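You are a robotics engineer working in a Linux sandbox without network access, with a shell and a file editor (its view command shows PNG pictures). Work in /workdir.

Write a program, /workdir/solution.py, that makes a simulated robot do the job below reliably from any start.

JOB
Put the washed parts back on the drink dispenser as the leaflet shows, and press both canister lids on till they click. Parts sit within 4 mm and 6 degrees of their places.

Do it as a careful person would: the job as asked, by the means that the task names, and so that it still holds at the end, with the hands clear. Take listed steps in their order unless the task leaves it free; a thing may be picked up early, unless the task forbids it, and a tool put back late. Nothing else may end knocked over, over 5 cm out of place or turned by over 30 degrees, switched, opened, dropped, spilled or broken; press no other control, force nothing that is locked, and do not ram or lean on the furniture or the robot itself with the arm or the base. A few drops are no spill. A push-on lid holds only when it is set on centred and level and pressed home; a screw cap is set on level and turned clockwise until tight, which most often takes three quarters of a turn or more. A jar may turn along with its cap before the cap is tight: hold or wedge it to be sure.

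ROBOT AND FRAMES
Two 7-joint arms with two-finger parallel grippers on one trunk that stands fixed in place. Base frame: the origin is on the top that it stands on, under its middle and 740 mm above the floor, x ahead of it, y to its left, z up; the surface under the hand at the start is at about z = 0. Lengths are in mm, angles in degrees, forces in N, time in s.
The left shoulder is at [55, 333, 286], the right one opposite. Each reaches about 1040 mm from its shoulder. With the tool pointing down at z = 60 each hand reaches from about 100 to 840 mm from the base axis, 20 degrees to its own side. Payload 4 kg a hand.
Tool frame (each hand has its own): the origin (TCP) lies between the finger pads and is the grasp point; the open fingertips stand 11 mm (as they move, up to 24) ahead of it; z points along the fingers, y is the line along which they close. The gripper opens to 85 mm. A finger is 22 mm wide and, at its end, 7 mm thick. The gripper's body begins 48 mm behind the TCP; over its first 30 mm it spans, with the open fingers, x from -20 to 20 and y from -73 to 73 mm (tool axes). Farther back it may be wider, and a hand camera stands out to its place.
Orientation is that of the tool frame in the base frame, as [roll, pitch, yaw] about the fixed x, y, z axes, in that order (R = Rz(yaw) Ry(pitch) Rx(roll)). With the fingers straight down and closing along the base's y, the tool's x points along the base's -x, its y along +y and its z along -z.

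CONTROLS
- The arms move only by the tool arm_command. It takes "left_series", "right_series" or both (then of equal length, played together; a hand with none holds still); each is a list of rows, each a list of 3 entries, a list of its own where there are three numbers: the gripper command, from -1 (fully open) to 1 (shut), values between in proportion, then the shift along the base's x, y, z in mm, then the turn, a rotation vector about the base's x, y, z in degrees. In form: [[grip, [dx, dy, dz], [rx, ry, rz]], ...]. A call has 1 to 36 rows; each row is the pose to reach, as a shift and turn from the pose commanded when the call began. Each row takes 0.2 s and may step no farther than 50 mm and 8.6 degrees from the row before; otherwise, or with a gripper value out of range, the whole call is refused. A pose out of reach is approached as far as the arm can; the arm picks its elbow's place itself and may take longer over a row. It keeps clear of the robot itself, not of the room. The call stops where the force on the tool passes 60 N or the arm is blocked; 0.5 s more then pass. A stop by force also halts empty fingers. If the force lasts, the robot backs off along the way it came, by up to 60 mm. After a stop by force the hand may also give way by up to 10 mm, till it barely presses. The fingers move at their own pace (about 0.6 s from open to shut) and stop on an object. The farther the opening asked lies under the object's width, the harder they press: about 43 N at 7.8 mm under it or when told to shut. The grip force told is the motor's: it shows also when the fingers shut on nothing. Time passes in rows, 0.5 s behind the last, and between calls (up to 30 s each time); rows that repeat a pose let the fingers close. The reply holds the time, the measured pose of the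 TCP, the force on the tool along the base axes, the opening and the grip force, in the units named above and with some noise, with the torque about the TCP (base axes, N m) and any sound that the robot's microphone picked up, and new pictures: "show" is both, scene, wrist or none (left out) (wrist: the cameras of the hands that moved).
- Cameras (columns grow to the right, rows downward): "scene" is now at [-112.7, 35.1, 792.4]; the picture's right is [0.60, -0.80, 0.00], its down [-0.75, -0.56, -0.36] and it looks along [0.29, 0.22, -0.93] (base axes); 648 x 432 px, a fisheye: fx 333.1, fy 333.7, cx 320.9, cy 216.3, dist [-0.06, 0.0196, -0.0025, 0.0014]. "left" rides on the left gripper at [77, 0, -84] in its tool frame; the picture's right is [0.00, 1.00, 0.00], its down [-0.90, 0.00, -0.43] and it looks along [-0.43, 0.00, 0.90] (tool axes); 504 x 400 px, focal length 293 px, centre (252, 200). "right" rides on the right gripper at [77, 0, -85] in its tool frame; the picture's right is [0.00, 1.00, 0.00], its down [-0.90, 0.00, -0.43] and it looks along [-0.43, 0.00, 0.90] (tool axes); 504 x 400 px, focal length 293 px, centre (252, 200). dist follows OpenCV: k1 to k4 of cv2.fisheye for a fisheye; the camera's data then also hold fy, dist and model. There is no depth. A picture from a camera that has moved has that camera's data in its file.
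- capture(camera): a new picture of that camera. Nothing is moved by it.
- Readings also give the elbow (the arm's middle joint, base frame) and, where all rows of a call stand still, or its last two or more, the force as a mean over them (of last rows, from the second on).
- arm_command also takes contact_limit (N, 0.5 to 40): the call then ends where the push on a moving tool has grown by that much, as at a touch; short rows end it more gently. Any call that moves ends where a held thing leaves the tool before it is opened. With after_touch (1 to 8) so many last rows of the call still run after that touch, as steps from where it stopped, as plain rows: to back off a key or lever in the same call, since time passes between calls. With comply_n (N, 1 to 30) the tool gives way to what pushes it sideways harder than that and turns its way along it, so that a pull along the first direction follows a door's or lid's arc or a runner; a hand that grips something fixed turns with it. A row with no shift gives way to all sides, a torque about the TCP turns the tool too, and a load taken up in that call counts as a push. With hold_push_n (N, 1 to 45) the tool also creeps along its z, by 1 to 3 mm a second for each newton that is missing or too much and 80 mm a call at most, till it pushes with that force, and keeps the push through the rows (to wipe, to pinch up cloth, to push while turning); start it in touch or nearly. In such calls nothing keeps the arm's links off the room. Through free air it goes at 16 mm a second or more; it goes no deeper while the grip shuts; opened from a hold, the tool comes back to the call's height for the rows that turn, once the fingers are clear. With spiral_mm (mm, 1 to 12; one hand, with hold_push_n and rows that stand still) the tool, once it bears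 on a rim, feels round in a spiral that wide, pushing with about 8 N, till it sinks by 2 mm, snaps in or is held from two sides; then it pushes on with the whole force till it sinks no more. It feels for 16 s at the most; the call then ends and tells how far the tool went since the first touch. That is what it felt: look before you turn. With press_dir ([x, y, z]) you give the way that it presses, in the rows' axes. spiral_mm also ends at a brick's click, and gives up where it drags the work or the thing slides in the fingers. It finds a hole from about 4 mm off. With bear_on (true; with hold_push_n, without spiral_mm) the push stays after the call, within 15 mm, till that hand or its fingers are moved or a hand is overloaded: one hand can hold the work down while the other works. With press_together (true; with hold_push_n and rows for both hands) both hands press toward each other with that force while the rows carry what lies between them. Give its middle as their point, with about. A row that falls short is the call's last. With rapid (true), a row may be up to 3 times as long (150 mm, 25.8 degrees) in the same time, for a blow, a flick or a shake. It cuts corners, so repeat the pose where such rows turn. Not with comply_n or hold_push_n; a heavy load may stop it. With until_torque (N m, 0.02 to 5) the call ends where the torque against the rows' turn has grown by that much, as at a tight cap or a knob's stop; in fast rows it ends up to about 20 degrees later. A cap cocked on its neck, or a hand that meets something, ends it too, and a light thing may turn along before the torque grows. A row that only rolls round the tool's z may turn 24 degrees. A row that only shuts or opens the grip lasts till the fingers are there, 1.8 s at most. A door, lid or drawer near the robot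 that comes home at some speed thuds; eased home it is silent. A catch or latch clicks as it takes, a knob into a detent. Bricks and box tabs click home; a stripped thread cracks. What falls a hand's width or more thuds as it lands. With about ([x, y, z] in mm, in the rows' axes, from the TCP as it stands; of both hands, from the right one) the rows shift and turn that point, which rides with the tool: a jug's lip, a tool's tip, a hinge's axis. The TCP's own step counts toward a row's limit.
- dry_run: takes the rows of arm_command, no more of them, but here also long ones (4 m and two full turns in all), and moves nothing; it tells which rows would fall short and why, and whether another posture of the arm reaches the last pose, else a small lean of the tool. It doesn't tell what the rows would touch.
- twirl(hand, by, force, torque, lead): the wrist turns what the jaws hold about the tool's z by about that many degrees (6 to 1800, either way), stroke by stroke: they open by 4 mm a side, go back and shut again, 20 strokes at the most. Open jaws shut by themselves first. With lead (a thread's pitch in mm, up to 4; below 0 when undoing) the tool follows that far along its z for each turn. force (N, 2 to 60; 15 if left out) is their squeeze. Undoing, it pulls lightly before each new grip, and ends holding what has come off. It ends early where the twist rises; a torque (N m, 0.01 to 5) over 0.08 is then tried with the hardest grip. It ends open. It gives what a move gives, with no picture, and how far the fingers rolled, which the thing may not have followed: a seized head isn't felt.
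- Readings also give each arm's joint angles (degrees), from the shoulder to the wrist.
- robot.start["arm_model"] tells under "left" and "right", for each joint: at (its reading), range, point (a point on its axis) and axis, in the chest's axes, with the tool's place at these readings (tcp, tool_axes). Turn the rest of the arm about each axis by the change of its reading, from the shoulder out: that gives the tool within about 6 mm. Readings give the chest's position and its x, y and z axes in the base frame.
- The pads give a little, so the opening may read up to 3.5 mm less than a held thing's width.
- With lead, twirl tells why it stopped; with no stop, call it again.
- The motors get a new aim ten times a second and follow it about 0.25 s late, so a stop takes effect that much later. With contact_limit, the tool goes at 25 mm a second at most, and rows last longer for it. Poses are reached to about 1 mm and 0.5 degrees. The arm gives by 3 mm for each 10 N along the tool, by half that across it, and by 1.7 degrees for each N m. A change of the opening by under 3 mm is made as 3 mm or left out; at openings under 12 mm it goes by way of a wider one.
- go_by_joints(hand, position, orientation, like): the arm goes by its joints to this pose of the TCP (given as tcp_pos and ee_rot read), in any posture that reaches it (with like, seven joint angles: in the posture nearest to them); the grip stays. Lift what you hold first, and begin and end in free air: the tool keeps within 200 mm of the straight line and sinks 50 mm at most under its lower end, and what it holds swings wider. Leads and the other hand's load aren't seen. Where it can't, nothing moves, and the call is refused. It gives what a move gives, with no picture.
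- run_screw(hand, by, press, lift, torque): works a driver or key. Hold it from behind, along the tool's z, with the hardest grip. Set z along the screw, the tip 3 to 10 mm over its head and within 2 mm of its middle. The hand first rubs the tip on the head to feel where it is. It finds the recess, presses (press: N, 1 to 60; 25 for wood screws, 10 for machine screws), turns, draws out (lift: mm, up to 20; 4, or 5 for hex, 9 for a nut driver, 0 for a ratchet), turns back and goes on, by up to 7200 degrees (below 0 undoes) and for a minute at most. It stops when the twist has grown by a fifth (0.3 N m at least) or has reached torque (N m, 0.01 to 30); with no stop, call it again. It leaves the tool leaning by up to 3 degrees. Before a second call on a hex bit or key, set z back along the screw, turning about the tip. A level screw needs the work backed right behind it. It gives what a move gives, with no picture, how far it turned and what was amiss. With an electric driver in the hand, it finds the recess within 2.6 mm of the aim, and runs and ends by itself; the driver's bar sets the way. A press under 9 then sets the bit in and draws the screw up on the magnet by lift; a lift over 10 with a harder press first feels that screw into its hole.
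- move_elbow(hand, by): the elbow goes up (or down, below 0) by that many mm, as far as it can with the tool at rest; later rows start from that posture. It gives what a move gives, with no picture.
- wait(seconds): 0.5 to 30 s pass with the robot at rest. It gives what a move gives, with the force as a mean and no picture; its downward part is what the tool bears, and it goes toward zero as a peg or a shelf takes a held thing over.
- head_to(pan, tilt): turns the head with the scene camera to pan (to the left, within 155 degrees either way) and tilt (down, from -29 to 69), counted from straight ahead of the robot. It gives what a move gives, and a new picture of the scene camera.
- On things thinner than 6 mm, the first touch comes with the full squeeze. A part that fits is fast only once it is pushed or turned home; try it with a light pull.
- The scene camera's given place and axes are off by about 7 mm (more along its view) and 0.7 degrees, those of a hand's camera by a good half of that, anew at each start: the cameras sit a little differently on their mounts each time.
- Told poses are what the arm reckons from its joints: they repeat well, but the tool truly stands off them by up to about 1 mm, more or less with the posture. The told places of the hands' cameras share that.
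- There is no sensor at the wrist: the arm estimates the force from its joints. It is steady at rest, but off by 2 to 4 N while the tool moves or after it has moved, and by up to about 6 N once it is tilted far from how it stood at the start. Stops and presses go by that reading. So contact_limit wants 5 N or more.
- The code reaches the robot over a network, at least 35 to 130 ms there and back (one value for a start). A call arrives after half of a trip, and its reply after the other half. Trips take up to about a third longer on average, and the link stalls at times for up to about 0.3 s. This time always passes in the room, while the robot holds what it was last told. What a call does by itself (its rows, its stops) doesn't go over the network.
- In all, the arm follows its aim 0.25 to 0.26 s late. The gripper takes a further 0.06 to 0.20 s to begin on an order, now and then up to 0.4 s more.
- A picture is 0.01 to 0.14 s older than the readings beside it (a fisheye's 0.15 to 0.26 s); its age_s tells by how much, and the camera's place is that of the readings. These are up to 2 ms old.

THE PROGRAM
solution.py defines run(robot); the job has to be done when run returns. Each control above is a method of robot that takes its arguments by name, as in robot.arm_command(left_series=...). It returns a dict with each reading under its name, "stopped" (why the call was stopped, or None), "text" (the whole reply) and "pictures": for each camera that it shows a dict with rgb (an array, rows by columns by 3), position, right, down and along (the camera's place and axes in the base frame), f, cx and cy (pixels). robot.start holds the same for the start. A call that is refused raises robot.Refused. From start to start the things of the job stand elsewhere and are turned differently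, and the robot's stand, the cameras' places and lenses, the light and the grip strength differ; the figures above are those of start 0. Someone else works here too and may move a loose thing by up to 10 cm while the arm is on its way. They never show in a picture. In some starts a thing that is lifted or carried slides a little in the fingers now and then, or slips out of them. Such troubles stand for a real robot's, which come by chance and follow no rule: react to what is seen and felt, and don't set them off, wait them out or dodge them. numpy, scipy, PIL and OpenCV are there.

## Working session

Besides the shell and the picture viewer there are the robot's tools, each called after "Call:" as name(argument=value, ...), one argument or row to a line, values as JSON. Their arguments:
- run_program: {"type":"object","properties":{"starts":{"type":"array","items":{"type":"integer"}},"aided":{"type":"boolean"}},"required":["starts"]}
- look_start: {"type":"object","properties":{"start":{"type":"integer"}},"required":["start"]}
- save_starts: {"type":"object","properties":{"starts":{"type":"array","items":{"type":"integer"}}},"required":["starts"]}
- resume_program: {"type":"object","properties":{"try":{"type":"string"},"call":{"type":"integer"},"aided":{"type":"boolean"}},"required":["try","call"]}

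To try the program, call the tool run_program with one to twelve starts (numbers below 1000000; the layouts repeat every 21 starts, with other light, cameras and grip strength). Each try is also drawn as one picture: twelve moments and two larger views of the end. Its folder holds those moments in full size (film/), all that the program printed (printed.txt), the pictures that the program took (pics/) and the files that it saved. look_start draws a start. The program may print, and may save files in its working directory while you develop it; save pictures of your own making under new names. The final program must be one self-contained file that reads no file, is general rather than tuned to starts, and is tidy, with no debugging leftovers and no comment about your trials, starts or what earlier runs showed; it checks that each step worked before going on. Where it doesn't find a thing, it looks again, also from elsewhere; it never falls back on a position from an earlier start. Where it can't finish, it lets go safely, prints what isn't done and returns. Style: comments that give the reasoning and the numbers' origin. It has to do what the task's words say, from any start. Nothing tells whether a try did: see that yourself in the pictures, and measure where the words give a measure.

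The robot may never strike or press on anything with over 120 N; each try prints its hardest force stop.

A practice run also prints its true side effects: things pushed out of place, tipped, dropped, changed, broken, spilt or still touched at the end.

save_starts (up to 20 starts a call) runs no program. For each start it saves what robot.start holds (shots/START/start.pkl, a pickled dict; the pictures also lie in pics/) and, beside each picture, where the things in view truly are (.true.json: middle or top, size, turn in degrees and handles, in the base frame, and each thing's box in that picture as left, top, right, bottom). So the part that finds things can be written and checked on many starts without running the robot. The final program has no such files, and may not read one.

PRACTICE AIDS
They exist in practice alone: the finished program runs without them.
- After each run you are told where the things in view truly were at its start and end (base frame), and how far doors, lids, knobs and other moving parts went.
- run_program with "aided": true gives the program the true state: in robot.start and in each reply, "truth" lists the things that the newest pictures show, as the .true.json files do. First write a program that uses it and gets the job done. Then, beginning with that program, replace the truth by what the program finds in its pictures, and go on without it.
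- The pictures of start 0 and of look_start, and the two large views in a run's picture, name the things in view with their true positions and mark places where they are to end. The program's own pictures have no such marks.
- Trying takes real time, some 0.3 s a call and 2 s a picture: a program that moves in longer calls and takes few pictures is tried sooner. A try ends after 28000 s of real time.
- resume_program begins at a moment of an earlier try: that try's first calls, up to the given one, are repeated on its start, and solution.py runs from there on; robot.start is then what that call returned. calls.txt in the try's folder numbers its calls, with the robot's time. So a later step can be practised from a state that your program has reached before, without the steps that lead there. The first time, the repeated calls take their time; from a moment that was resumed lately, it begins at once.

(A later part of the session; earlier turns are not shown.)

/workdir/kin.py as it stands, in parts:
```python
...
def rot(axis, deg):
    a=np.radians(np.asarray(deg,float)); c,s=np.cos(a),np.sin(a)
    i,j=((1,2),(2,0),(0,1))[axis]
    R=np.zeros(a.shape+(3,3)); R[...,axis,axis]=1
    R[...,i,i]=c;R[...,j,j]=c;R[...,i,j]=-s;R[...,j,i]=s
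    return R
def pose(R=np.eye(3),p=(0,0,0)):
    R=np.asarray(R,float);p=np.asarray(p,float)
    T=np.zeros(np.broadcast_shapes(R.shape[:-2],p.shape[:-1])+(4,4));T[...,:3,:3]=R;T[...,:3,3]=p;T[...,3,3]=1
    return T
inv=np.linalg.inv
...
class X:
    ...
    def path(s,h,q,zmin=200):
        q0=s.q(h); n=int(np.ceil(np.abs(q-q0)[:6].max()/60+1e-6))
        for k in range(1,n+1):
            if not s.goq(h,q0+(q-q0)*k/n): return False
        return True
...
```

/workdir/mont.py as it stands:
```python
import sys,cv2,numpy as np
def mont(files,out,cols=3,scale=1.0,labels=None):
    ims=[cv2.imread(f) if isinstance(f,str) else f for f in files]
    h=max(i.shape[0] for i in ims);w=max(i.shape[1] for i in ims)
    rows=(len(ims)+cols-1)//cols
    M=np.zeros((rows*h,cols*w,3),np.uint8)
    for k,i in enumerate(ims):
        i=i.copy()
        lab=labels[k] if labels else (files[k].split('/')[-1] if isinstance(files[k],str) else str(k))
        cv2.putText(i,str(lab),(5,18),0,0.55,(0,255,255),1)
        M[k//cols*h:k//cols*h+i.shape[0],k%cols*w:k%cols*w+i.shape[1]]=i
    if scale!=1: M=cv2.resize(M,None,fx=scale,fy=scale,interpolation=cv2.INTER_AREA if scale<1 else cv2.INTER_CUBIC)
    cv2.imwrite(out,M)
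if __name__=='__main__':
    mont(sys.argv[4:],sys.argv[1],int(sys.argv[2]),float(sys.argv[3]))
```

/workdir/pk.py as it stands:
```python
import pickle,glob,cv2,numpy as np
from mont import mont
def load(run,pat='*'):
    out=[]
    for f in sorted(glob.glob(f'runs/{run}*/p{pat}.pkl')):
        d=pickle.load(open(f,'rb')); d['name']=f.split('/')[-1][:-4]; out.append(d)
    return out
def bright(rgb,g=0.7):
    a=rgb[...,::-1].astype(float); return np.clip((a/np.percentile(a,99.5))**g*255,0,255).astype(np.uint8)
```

View /workdir/v/e0.png

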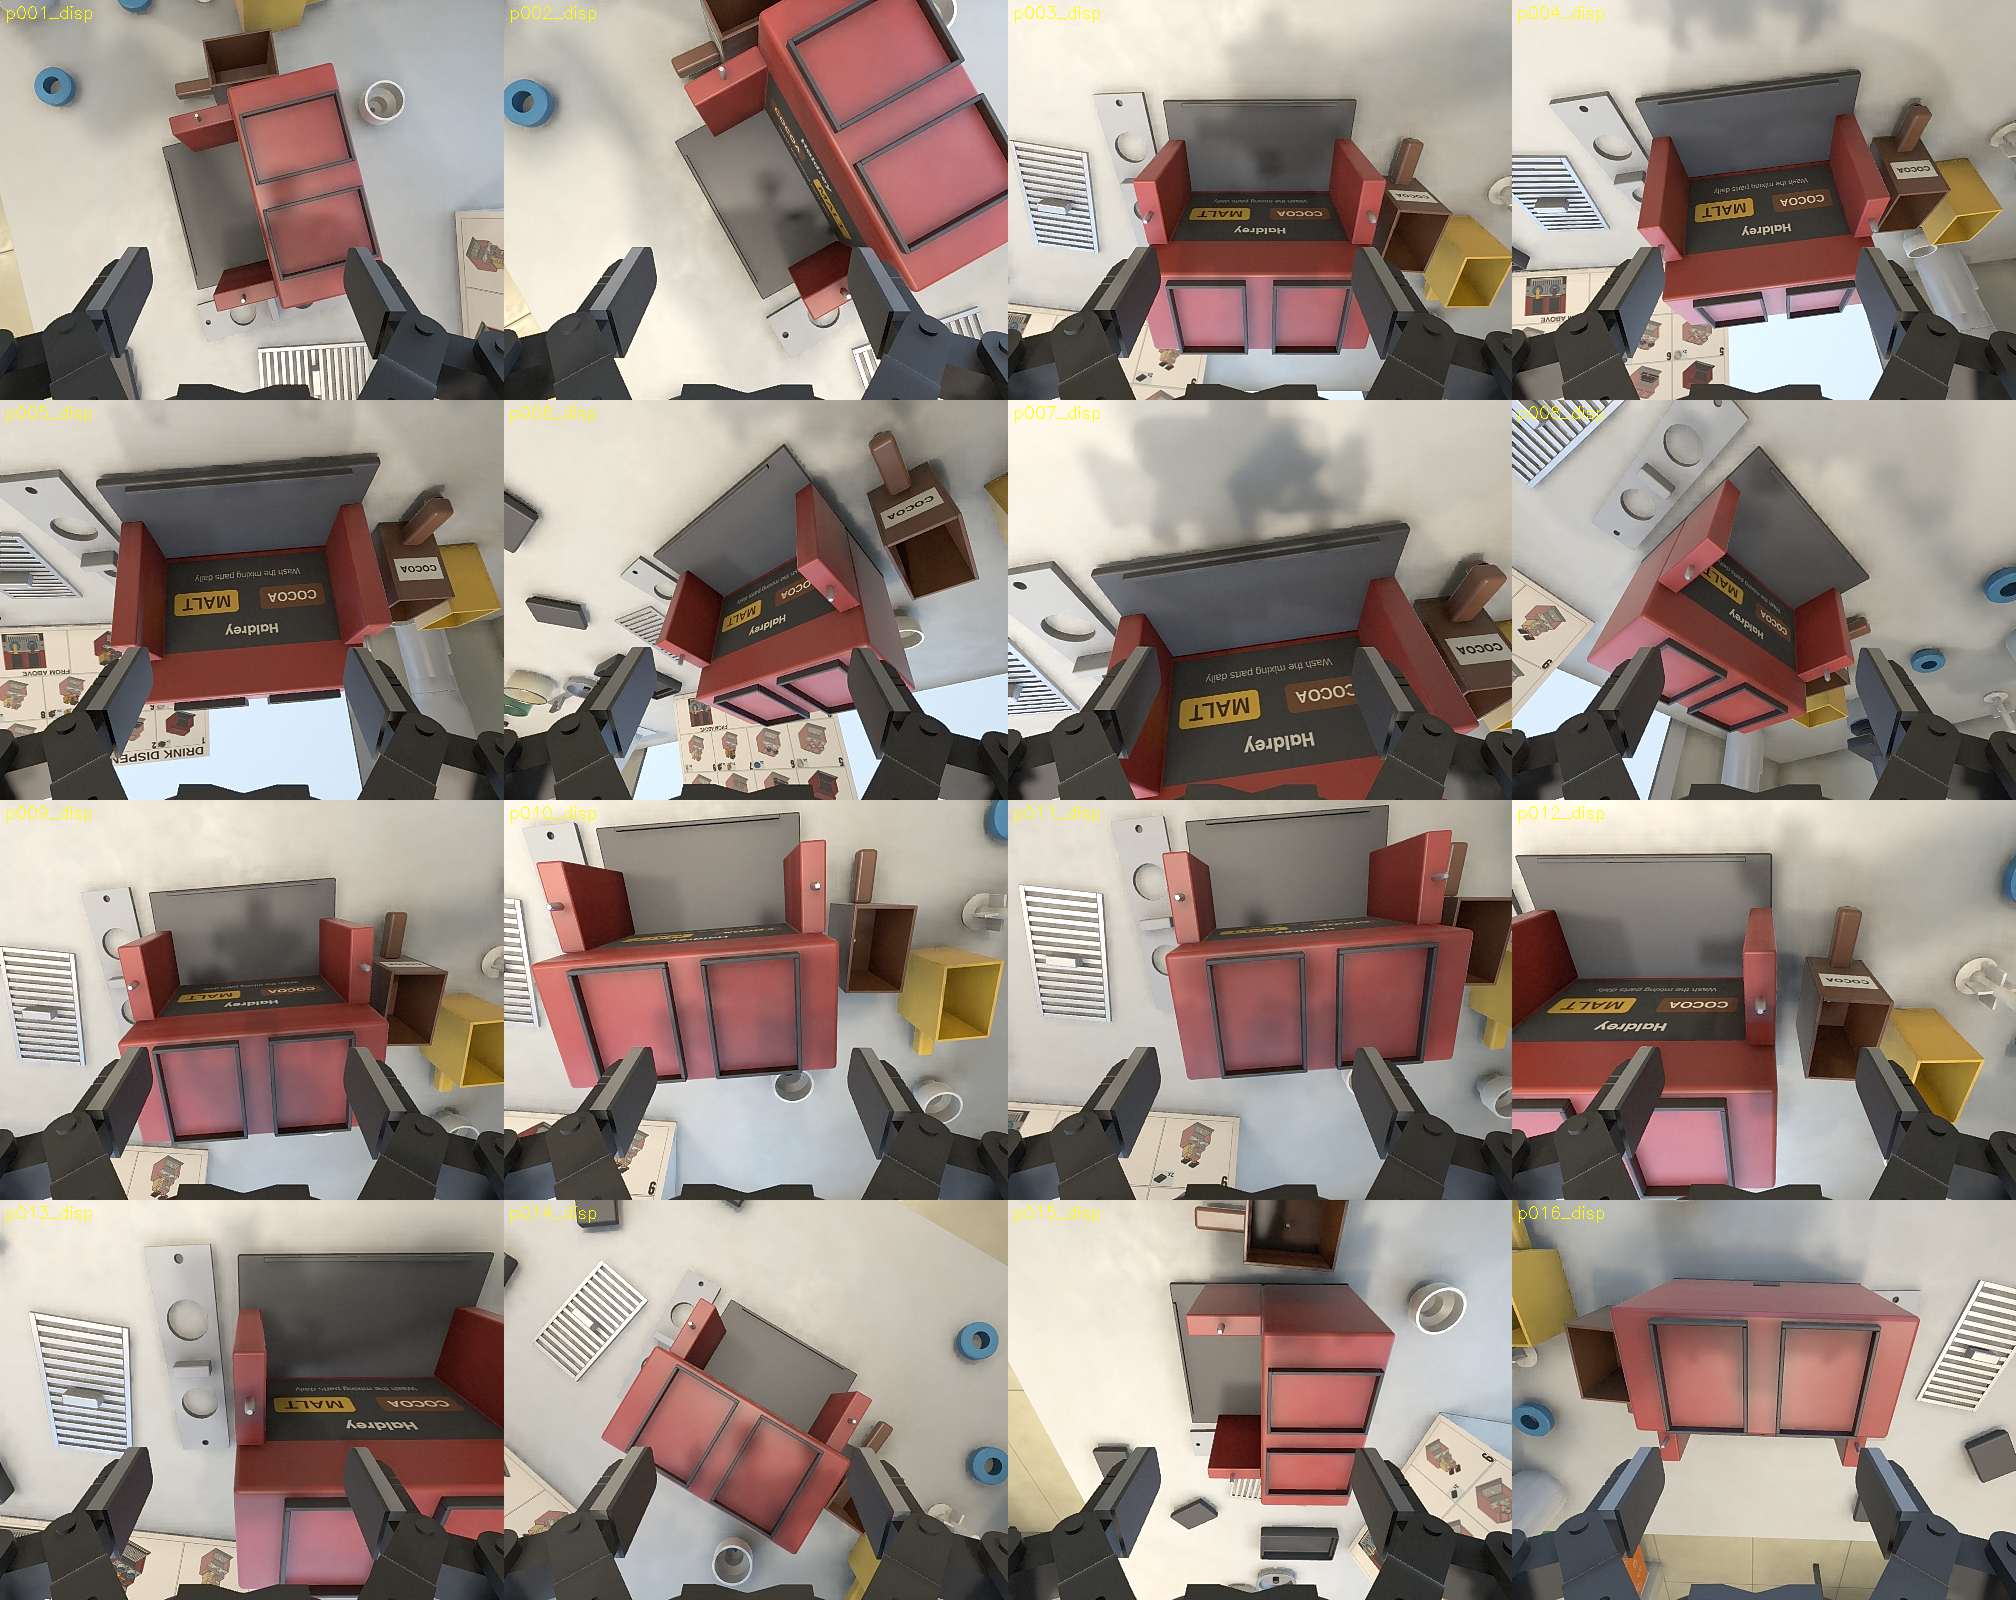

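View /workdir/v/e1.png

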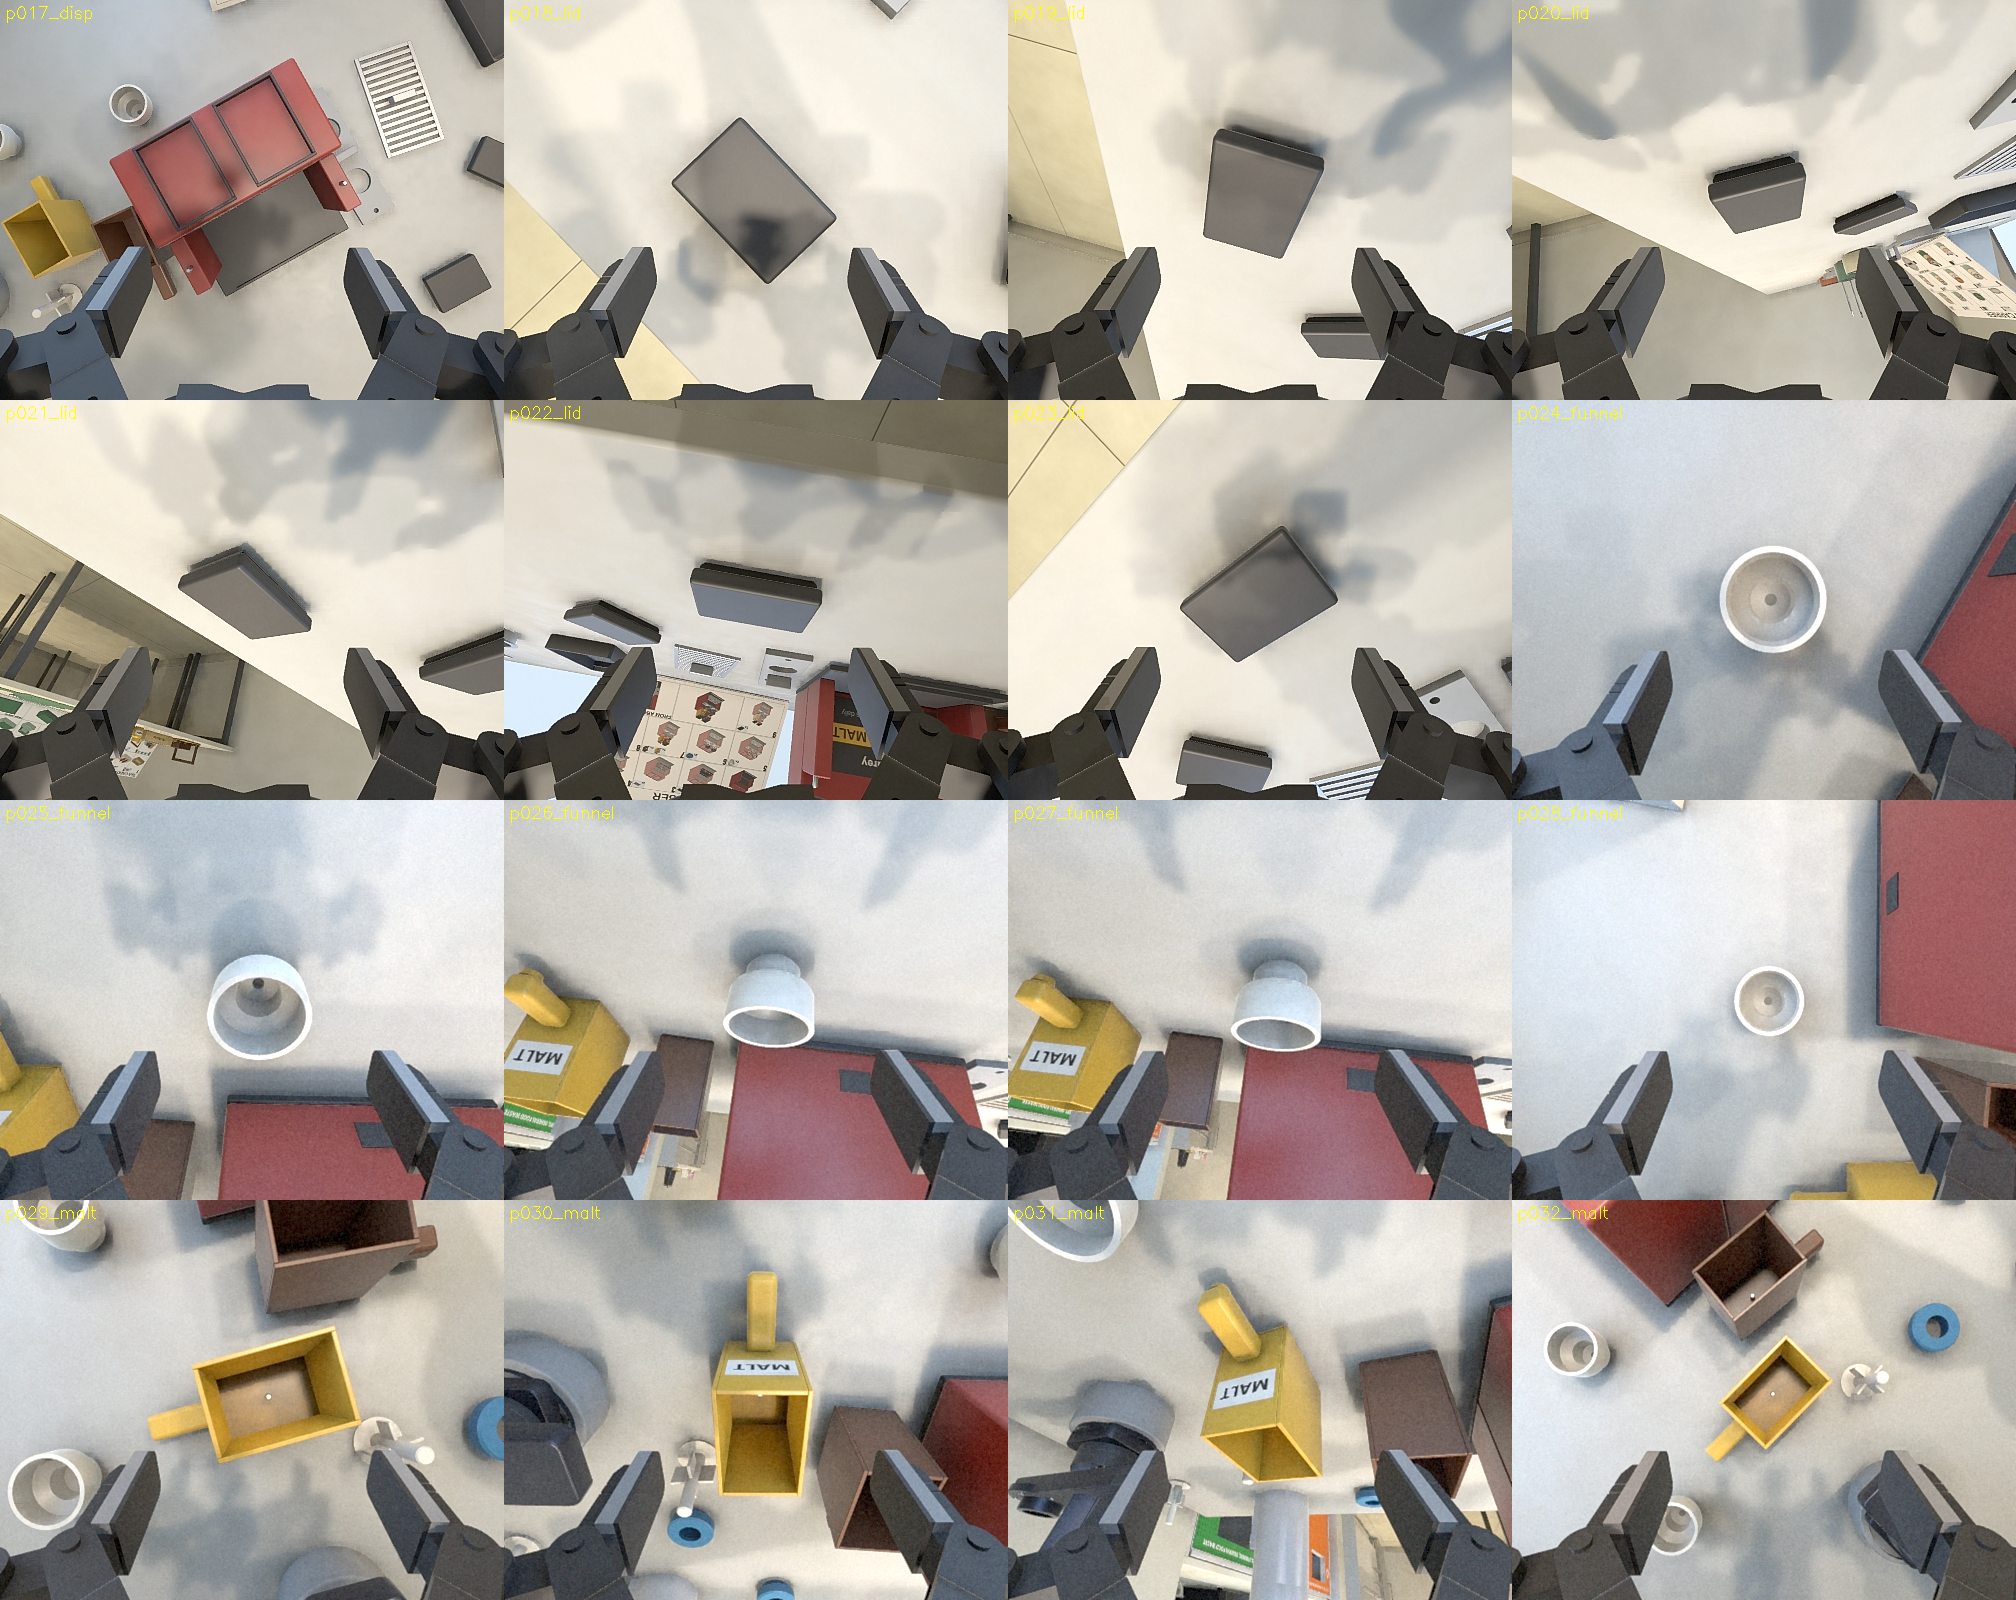

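View /workdir/v/e2.png

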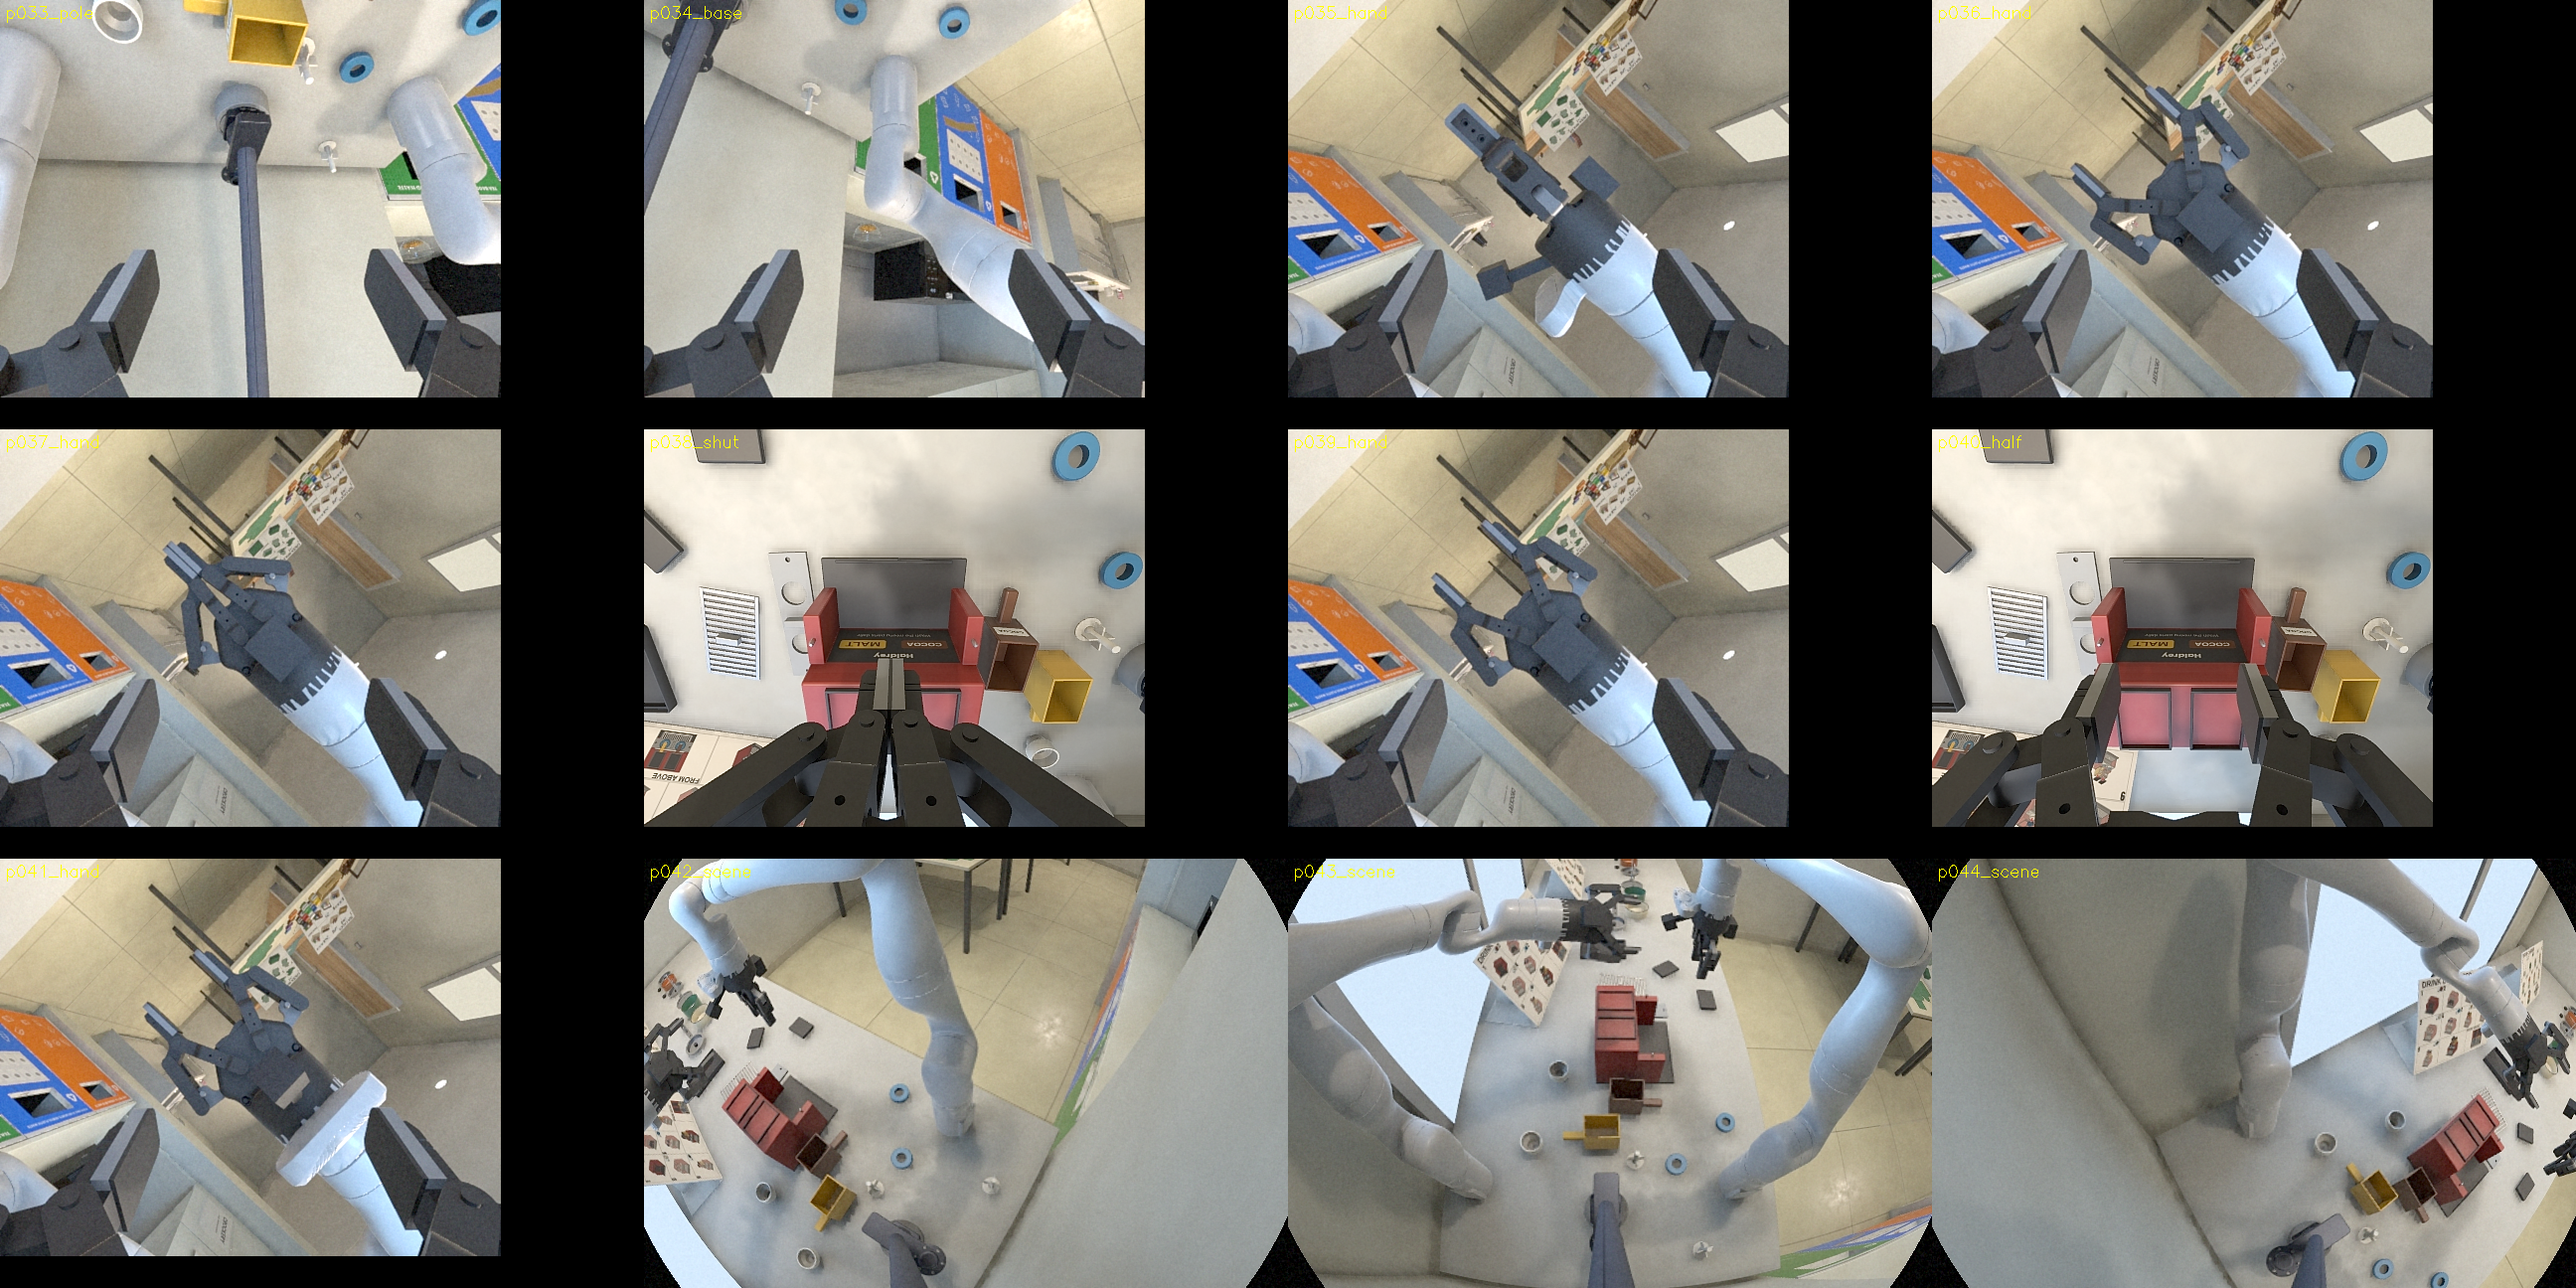

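```bash
cd /workdir; cat > vis.py <<'E'
from kin import *
def within(o,xy,m=0):
    d=xy-o[:2]
    if len(o)==3: return np.hypot(d[...,0],d[...,1])<o[2]+m
    return (np.abs(d[...,0])<o[2]/2+m)&(np.abs(d[...,1])<o[3]/2+m)
class Shape:
    def __init__(s,solids,step=4.0,counts=None):
        s.solids=[(z0,z1,np.array(o,float),[np.array(h,float) for h in holes]) for z0,z1,o,*holes in solids]
        P=[];T=[];s.rounds=[]; s.counts=[]; it=iter(counts or [])
        def cnt(L,m=2):
            n=next(it) if counts else max(m,int(L/step)); s.counts.append(n); return (np.arange(n)+.5)/n
        for z0,z1,o,holes in s.solids:
            for c in [o]+holes:
                if len(c)==3:
                    a=cnt(2*np.pi*c[2],12)*2*np.pi
                    for z in (z0,z1):
                        P.append(np.c_[c[0]+c[2]*np.cos(a),c[1]+c[2]*np.sin(a),a*0+z]);T.append(np.c_[-np.sin(a),np.cos(a),a*0])
                    if c is o: s.rounds.append((c,z0+cnt(z1-z0)*(z1-z0)))
                else:
                    K=c[:2]+np.array([[-1,-1],[1,-1],[1,1],[-1,1]])*c[2:]/2
                    for i in range(4):
                        for A,B in (((*K[i],z0),(*K[i-1],z0)),((*K[i],z1),(*K[i-1],z1)),((*K[i],z0),(*K[i],z1))):
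                            A=np.array(A);d=B-A;L=np.linalg.norm(d);u=cnt(L)[:,None]
                            P.append(A+u*d);T.append(u*0+d/L)
        s.P=np.concatenate(P);s.T=np.concatenate(T)
        U=np.where(np.abs(s.T[:,2:])>.5,[1.,0,0],[0,0,1.]);V=np.cross(s.T,U)
        n=sum(s.inside(s.P+0.4*(a*U+b*V)).astype(int) for a in (-1,1) for b in (-1,1))
        s.real=n%2==1
    def inside(s,P):
        r=np.zeros(len(P),bool)
        for z0,z1,o,holes in s.solids:
            m=(P[:,2]>z0)&(P[:,2]<z1)&within(o,P[:,:2])
            for h in holes: m&=~within(h,P[:,:2])
            r|=m
        return r
    def hides(s,P,eye,m=-0.12):
        D=eye-P; D=np.where(np.abs(D)<1e-9,1e-9,D); r=np.zeros(len(P),bool)
        for z0,z1,o,holes in s.solids:
            a,b=(z0-m-P[:,2])/D[:,2],(z1+m-P[:,2])/D[:,2]
            t0,t1=np.maximum(np.minimum(a,b),0),np.minimum(np.maximum(a,b),1)
            p=P[:,:2]-o[:2];d=D[:,:2]
            if len(o)==3:
                dd=(d*d).sum(1);mid=-(p*d).sum(1)/dd
                half=np.sqrt(np.maximum(mid**2-((p*p).sum(1)-(o[2]+m)**2)/dd,0))
                t0,t1=np.maximum(t0,mid-half),np.minimum(t1,mid+half)
            else:
                a,b=(-o[2:]/2-m-p)/d,(o[2:]/2+m-p)/d
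                t0,t1=np.maximum(t0,np.minimum(a,b).max(1)),np.minimum(t1,np.maximum(a,b).min(1))
            hit=t1>t0
            for h in holes: hit&=~(within(h,P[:,:2]+t0[:,None]*d,-m)&within(h,P[:,:2]+t1[:,None]*d,-m))
            r|=hit
        return r
    def all_edges(s,eye):
        P=[s.P];T=[s.T]
        for c,z in s.rounds:
            d=eye[:2]-c[:2];a=np.arctan2(d[1],d[0]);b=np.arccos(min(1,c[2]/np.hypot(*d)))
            for k in (a-b,a+b):
                P.append(np.c_[z*0+c[0]+c[2]*np.cos(k),z*0+c[1]+c[2]*np.sin(k),z]);T.append(np.c_[z*0,z*0,z*0+1])
        return np.concatenate(P),np.concatenate(T)
    def visible(s,eye):
        P,T=s.all_edges(eye); ok=np.ones(len(P),bool); ok[:len(s.real)]=s.real
        return ok&~s.hides(P,eye)
def app(T,P): return P@T[:3,:3].T+T[:3,3]
def nudge(v): return pose(Rot.from_rotvec(v[3:6],degrees=True).as_matrix(),v[:3])
class View:
    def __init__(s,pic,cam=None):
        s.rgb=pic['rgb']; s.cam=cam; s.f=pic['f']; s.c=np.array([pic['cx'],pic['cy']]); s.dist=pic.get('dist')
        s.T0=pose(Rot.from_matrix(np.array([pic['right'],pic['down'],pic['along']]).T).as_matrix(),pic['position'])
        s.img=np.sqrt(cv2.GaussianBlur(s.rgb.astype(np.float32),(0,0),0.7)/np.percentile(s.rgb,90)+0.02).astype(np.float32)
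        s.free=np.ones(s.rgb.shape[:2],np.float32)
    def proj(s,P,k):
        C=app(inv(s.T0@nudge(k)),P); x=C[:,:2]/np.maximum(C[:,2:],1)
        if s.dist is not None:
            r=np.linalg.norm(C[:,:2],axis=1,keepdims=True);th=np.arctan2(r,C[:,2:])
            x=C[:,:2]/r*th*(1+sum(d*th**(2*i+2) for i,d in enumerate(s.dist)))
        if len(k)>6: x=x*(1+k[6]/100+k[7]/100*np.minimum((x*x).sum(1,keepdims=True),2))+k[8:10]/s.f
        return x*s.f+s.c-0.5
def samp(img,uv): return cv2.remap(img,uv[...,0].astype(np.float32),uv[...,1].astype(np.float32),cv2.INTER_LINEAR,borderMode=cv2.BORDER_CONSTANT)
def match(v,uv,n,sig):
    L=int(2.5*sig+2); o=np.arange(-L,L+.1,.5); t=n[:,::-1]*[1,-1]
    pr=sum(samp(v.img,uv[:,None]+o[:,None]*n[:,None]+k*t[:,None]) for k in (-1.5,0,1.5))/3
    g=np.linalg.norm(pr[:,2:]-pr[:,:-2],axis=2); o=o[1:-1]
    pk=(g[:,1:-1]>=g[:,2:])&(g[:,1:-1]>g[:,:-2])
    sc=pk*(g/(g+0.05))[:,1:-1]*np.exp(-.5*(o[1:-1]/sig)**2)
    i=sc.argmax(1)+1; r=np.arange(len(i)); a,b,c=g[r,i-1],g[r,i],g[r,i+1]
    d=o[i]+.25*(a-c)/np.minimum(a-2*b+c,-1e-6)
    return d,(b/(b+0.05))*(sc.max(1)>0.01)
E
cat > meas.py <<'E'
from vis import *
from pk import load,bright,mont
def disp(p): return [(0,p['bz'],(0,(p['bb']+p['bf'])/2,p['w'],p['bb']-p['bf'])),
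  (p['bz'],p['lz'],(0,p['ly'],p['lw'],p['ld'])),
  (p['bz'],p['top'],(0,(p['bb']+p['face'])/2,p['w2'],p['bb']-p['face']))]+[x for k in (-1,1) for x in (
  (p['top'],p['fz'],(k*p['fx'],p['fy'],p['fw'],p['fd']),(k*p['fx'],p['fy'],p['iw'],p['id'])),
  (p['bz'],p['cz'],(k*(p['co']+p['ci'])/2,(p['cf']+p['face'])/2,p['co']-p['ci'],p['face']-p['cf'])),
  (p['cz'],p['pz'],(k*p['px'],p['py'],p['pr'])))]
def pan(p): return [(0,p['fl'],(0,0,p['w'],p['d'])),(p['fl'],p['h'],(0,0,p['w'],p['d']),(0,0,p['iw'],p['id']))]+[(p['l0'],p['l1'],(k*(p['iw']/2+p['li'])/2,0,p['iw']/2-p['li'],p['ld'])) for k in (-1,1)]
def grid(p): return [(0,p['t'],(0,0,p['w'],p['d']),*[(k*p['pitch'],0,p['sw'],p['sd']) for k in np.arange(-5.5,6)]),(p['t'],p['h'],(0,0,p['tw'],p['td']))]
def bridge(p): return [(0,p['t'],(0,0,p['w'],p['d']),*[x for k in (-1,1) for x in ((k*p['hx'],0,p['hr']),(k*p['px'],0,p['pr']))]),(p['t'],p['h'],(0,0,p['tw'],p['td']))]
def funnel(p): return [(0,p['z1'],(0,0,p['r1']),(0,0,p['i1'])),(p['z1'],p['z2'],(0,0,p['r']),(0,0,p['i1'])),(p['z2'],p['h'],(0,0,p['r']),(0,0,p['i']))]
def hood(p): return [(0,p['z1'],(0,0,p['r1']),(0,0,p['i'])),(p['z1'],p['h'],(0,0,p['r']),(0,0,p['i']))]
def rotor(p): return [(0,p['z1'],(0,0,p['r1'])),(p['z1'],p['h'],(0,0,p['r'])),(p['p0'],p['p1'],(0,0,p['pw'],p['pt'])),(p['p0'],p['p1'],(0,0,p['pt'],p['pw']))]
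def can(p): return [(0,p['fl'],(0,0,p['w'],p['d'])),(p['fl'],p['h'],(0,0,p['w'],p['d']),(0,0,p['iw'],p['id'])),(p['s0'],p['s1'],(0,-(p['d']/2+p['se'])/2,p['sw'],p['se']-p['d']/2)),(p['fl'],p['pz'],(0,p['py'],p['pr']))]
def lid(p): return [(0,p['z1'],(0,0,p['iw'],p['id'])),(p['z1'],p['h'],(0,0,p['w'],p['d']))]
MOD={'drink dispenser':(disp,dict(bz=5,bb=107,bf=-109,w=216,w2=216,lz=9,ly=-104,lw=172,ld=4,top=166,face=3,fz=173,fx=45,fy=57,fw=68,fd=94,iw=60,id=86,cz=115,co=108,ci=88,cf=-65,pz=129,px=98,py=-32,pr=3)),
'drip pan':(pan,dict(fl=2.5,w=172,d=102,h=24,iw=167,id=97,l0=14,l1=19,li=77,ld=90)),
'cup grid':(grid,dict(t=3,w=162,d=92,pitch=12,sw=5,sd=80,h=21,tw=12,td=36)),
'bowl bridge':(bridge,dict(t=6,w=216,d=56,hx=45,hr=19,px=98,pr=4,h=26,tw=12,td=36)),
'mixing funnel':(funnel,dict(z1=18,r1=17,i1=14,z2=22,r=27,h=46,i=23.5)),
'steam hood':(hood,dict(z1=8,r1=22,i=13,r=27,h=20)),
'powder rotor':(rotor,dict(z1=4,r1=21,h=73,r=6,p0=20,p1=36,pw=36,pt=3)),
'canister':(can,dict(fl=3,w=58,d=84,h=90,iw=52,id=78,s0=8,s1=26,se=96,sw=18,pz=15,py=0,pr=2.5)),
'canister lid':(lid,dict(z1=9,iw=50,id=76,h=19,w=58,d=84))}
if os.path.exists('dims.json'):
    for k,v in json.load(open('dims.json')).items(): MOD[k][1].update(v)
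def kind(n): return 'canister' if n.endswith('canister') else n
def finger_mask(v):
    m=np.ones(v.rgb.shape[:2],np.float32)
    for k in (-1,1):
        cv2.fillPoly(m,[np.array([[252+k*a,b] for a,b in ((80,240),(140,240),(260,320),(260,400),(80,400))])],0)
    m[378:]=0;m[:3]=0;m[:,:3]=0;m[:,-3:]=0
    return m
def getrun(run,start,skip=()):
    V=[]
    for d in load(run):
        n=int(d['name'][1:4])
        if n in skip or d.get('cam')=='scene': continue
        cam=d.get('cam') or ('right' if n<24 or n>51 else 'left')
        v=View(d['pic'],run+cam); v.name=run+d['name']; v.free=finger_mask(v); v.run=run; V.append(v)
    T=[]
    for t in json.load(open(f'shots/{start}/pics/000_scene.true.json'))['things']:
        if kind(t['name']) not in MOD: continue
        p=np.array(t['centre'][:2],float)
        if kind(t['name'])=='canister': p+=rot(2,t['yaw'])[:2,1]*27
        T.append(dict(kind=kind(t['name']),run=run,x=np.array([*p,t['yaw']]),x0=np.array([*p,t['yaw']])))
    return V,T
def P4(x): return pose(rot(2,x[2]),[x[0],x[1],0])
def draw(v,things,K,z=3,crop=None,sh=None):
    im=cv2.resize(bright(v.rgb),None,fx=z,fy=z,interpolation=cv2.INTER_CUBIC)
    for t in things:
        if t['run']!=v.run: continue
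        S=Shape(MOD[t['kind']][0](MOD[t['kind']][1]),step=2.5);T=P4(t['x']);eye=app(inv(T),(v.T0@nudge(K[v.cam]))[:3,3])
        P,_=S.all_edges(eye);uv=v.proj(app(T,P[S.visible(eye)]),K[v.cam])
        for u in (uv+.5)*z-.5:
            if 0<u[0]<im.shape[1]-1 and 0<u[1]<im.shape[0]-1: im[int(u[1]+.5),int(u[0]+.5)]=(0,255,0); im[int(u[1]+.5)-1,int(u[0]+.5)]=(0,255,0)
    return im
def fit(V,things,K,free,sigs,kprior=(5,5,5,.5,.5,.5,1e-3,1e-3,1e-3,1e-3),dprior=3,maxd=420):
    cams=sorted({v.cam for v in V}); idx={}; n=0
    for c in cams: idx[c]=n;n+=10
    for i,t in enumerate(things): idx[i]=n;n+=3
    for k,names in free.items():
        for nm in names: idx[k,nm]=n;n+=1
    for sig in sigs:
        H=np.zeros((n,n));g=np.zeros(n); res={}
        for c in cams:
            i=idx[c]+np.arange(10);w=1/np.array(kprior)**2;H[i,i]+=w;g[i]-=w*K[c]
        for j,t in enumerate(things):
            i=idx[j]+np.arange(3);w=1/np.array([3,3,3])**2;H[i,i]+=w;g[i]-=w*(t['x']-t['x0'])
        SH={k:Shape(b(p)) for k,(b,p) in MOD.items()}; DS={}
        for k,names in free.items():
            for nm in names:
                b,p=MOD[k];DS[k,nm]=Shape(b({**p,nm:p[nm]+.01}),counts=SH[k].counts);H[idx[k,nm],idx[k,nm]]+=1/dprior**2
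        for v in V:
            k=K[v.cam];E=(v.T0@nudge(k))[:3,3]
            for j,t in enumerate(things):
                T=P4(t['x'])
                if t['run']!=v.run or np.linalg.norm(E-T[:3,3])>maxd+100*(t['kind']=='drink dispenser'): continue
                S=SH[t['kind']];eye=app(inv(T),E);P,Tn=S.all_edges(eye);W=app(T,P);uv=v.proj(W,k)
                ok=S.visible(eye)&(samp(v.free,uv[None])[0]>.9)&((W-E)@v.T0[:3,2]>20)
                if ok.sum()<10: continue
                for o in things:
                    if o is not t and o['run']==v.run:
                        To=inv(P4(o['x']));ok[ok]&=~SH[o['kind']].hides(app(To,W[ok]),app(To,E),2)
                if ok.sum()<10: continue
                P,W,uv=P[ok],W[ok],uv[ok];tt=v.proj(W+Tn[ok]@T[:3,:3].T*.1,k)-uv;tt/=np.linalg.norm(tt,axis=1,keepdims=True);nn=tt[:,::-1]*[1,-1]
                d,w=match(v,uv,nn,sig);w=w/(1+(d/(.5*sig))**2)
                J=[];I=[]
                for a in range(10): J.append(v.proj(W,k+np.eye(10)[a]*.01));I.append(idx[v.cam]+a)
                for a in range(3): J.append(v.proj(app(P4(t['x']+np.eye(3)[a]*.01),P),k));I.append(idx[j]+a)
                for nm in free.get(t['kind'],()): J.append(v.proj(app(T,DS[t['kind'],nm].all_edges(eye)[0][ok]),k));I.append(idx[t['kind'],nm])
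                J=((np.array(J)-uv)*nn).sum(2).T*100
                H[np.ix_(I,I)]+=J.T@(J*w[:,None]);g[I]+=J.T@(w*d)
                res.setdefault(t['kind'],[]).append((d,w))
        dx=np.linalg.solve(H,g)
        for c in cams: K[c]=K[c]+dx[idx[c]:idx[c]+10]
        for j,t in enumerate(things): t['x']=t['x']+dx[idx[j]:idx[j]+3]
        for k,names in free.items():
            for nm in names: MOD[k][1][nm]+=float(dx[idx[k,nm]])
    print({k:round(float(np.median(np.abs(np.concatenate([a for a,b in r])))),2) for k,r in res.items()})
    np.set_printoptions(precision=2)
    for c in cams: print(c,K[c])
    for k in free: print(k,{a:round(b,1) for a,b in MOD[k][1].items()})
def setup():
    V1,T1=getrun('006',1,skip=range(33,50)); V0,T0=getrun('005',0,skip=list(range(15,24))+[52,53])
    V=V1+V0;T=T1+T0;K={v.cam:np.zeros(10) for v in V}
    if os.path.exists('cal.pkl'): K,T=pickle.load(open('cal.pkl','rb'))
    return V,T,K
def save(T,K):
    pickle.dump((K,T),open('cal.pkl','wb')); json.dump({k:v[1] for k,v in MOD.items()},open('dims.json','w'))
if __name__=='__main__':
    V,T,K=setup()
    fit(V,T,K,{},[10,8,8,6,6,4,4,3,3,2,2])
    save(T,K)
    mont([draw(V[i],T,K,2) for i in (3,9,11,14)],'v/a.png',2,1)
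E
time python3 meas.py
```

```text
{'drink dispenser': 0.8, 'bowl bridge': 0.63, 'canister': 0.5, 'cup grid': 1.04, 'steam hood': 0.73, 'powder rotor': 0.66, 'canister lid': 0.96, 'mixing funnel': 0.49, 'drip pan': 1.01}
005left [ 0.59 -2.29 -0.93  0.24 -0.32  0.27  0.    0.   -0.    0.  ]
005right [-2.73 -6.77 -2.27 -0.04 -0.06 -0.38 -0.   -0.   -0.   -0.  ]
006left [-5.52  1.04 -0.18  0.35  0.38  0.13  0.    0.    0.    0.  ]
006right [ 1.76  0.95 -9.75  0.35 -0.12 -0.18  0.    0.    0.    0.  ]
real	0m23.536s
user	0m22.204s
sys	0m0.726s
```

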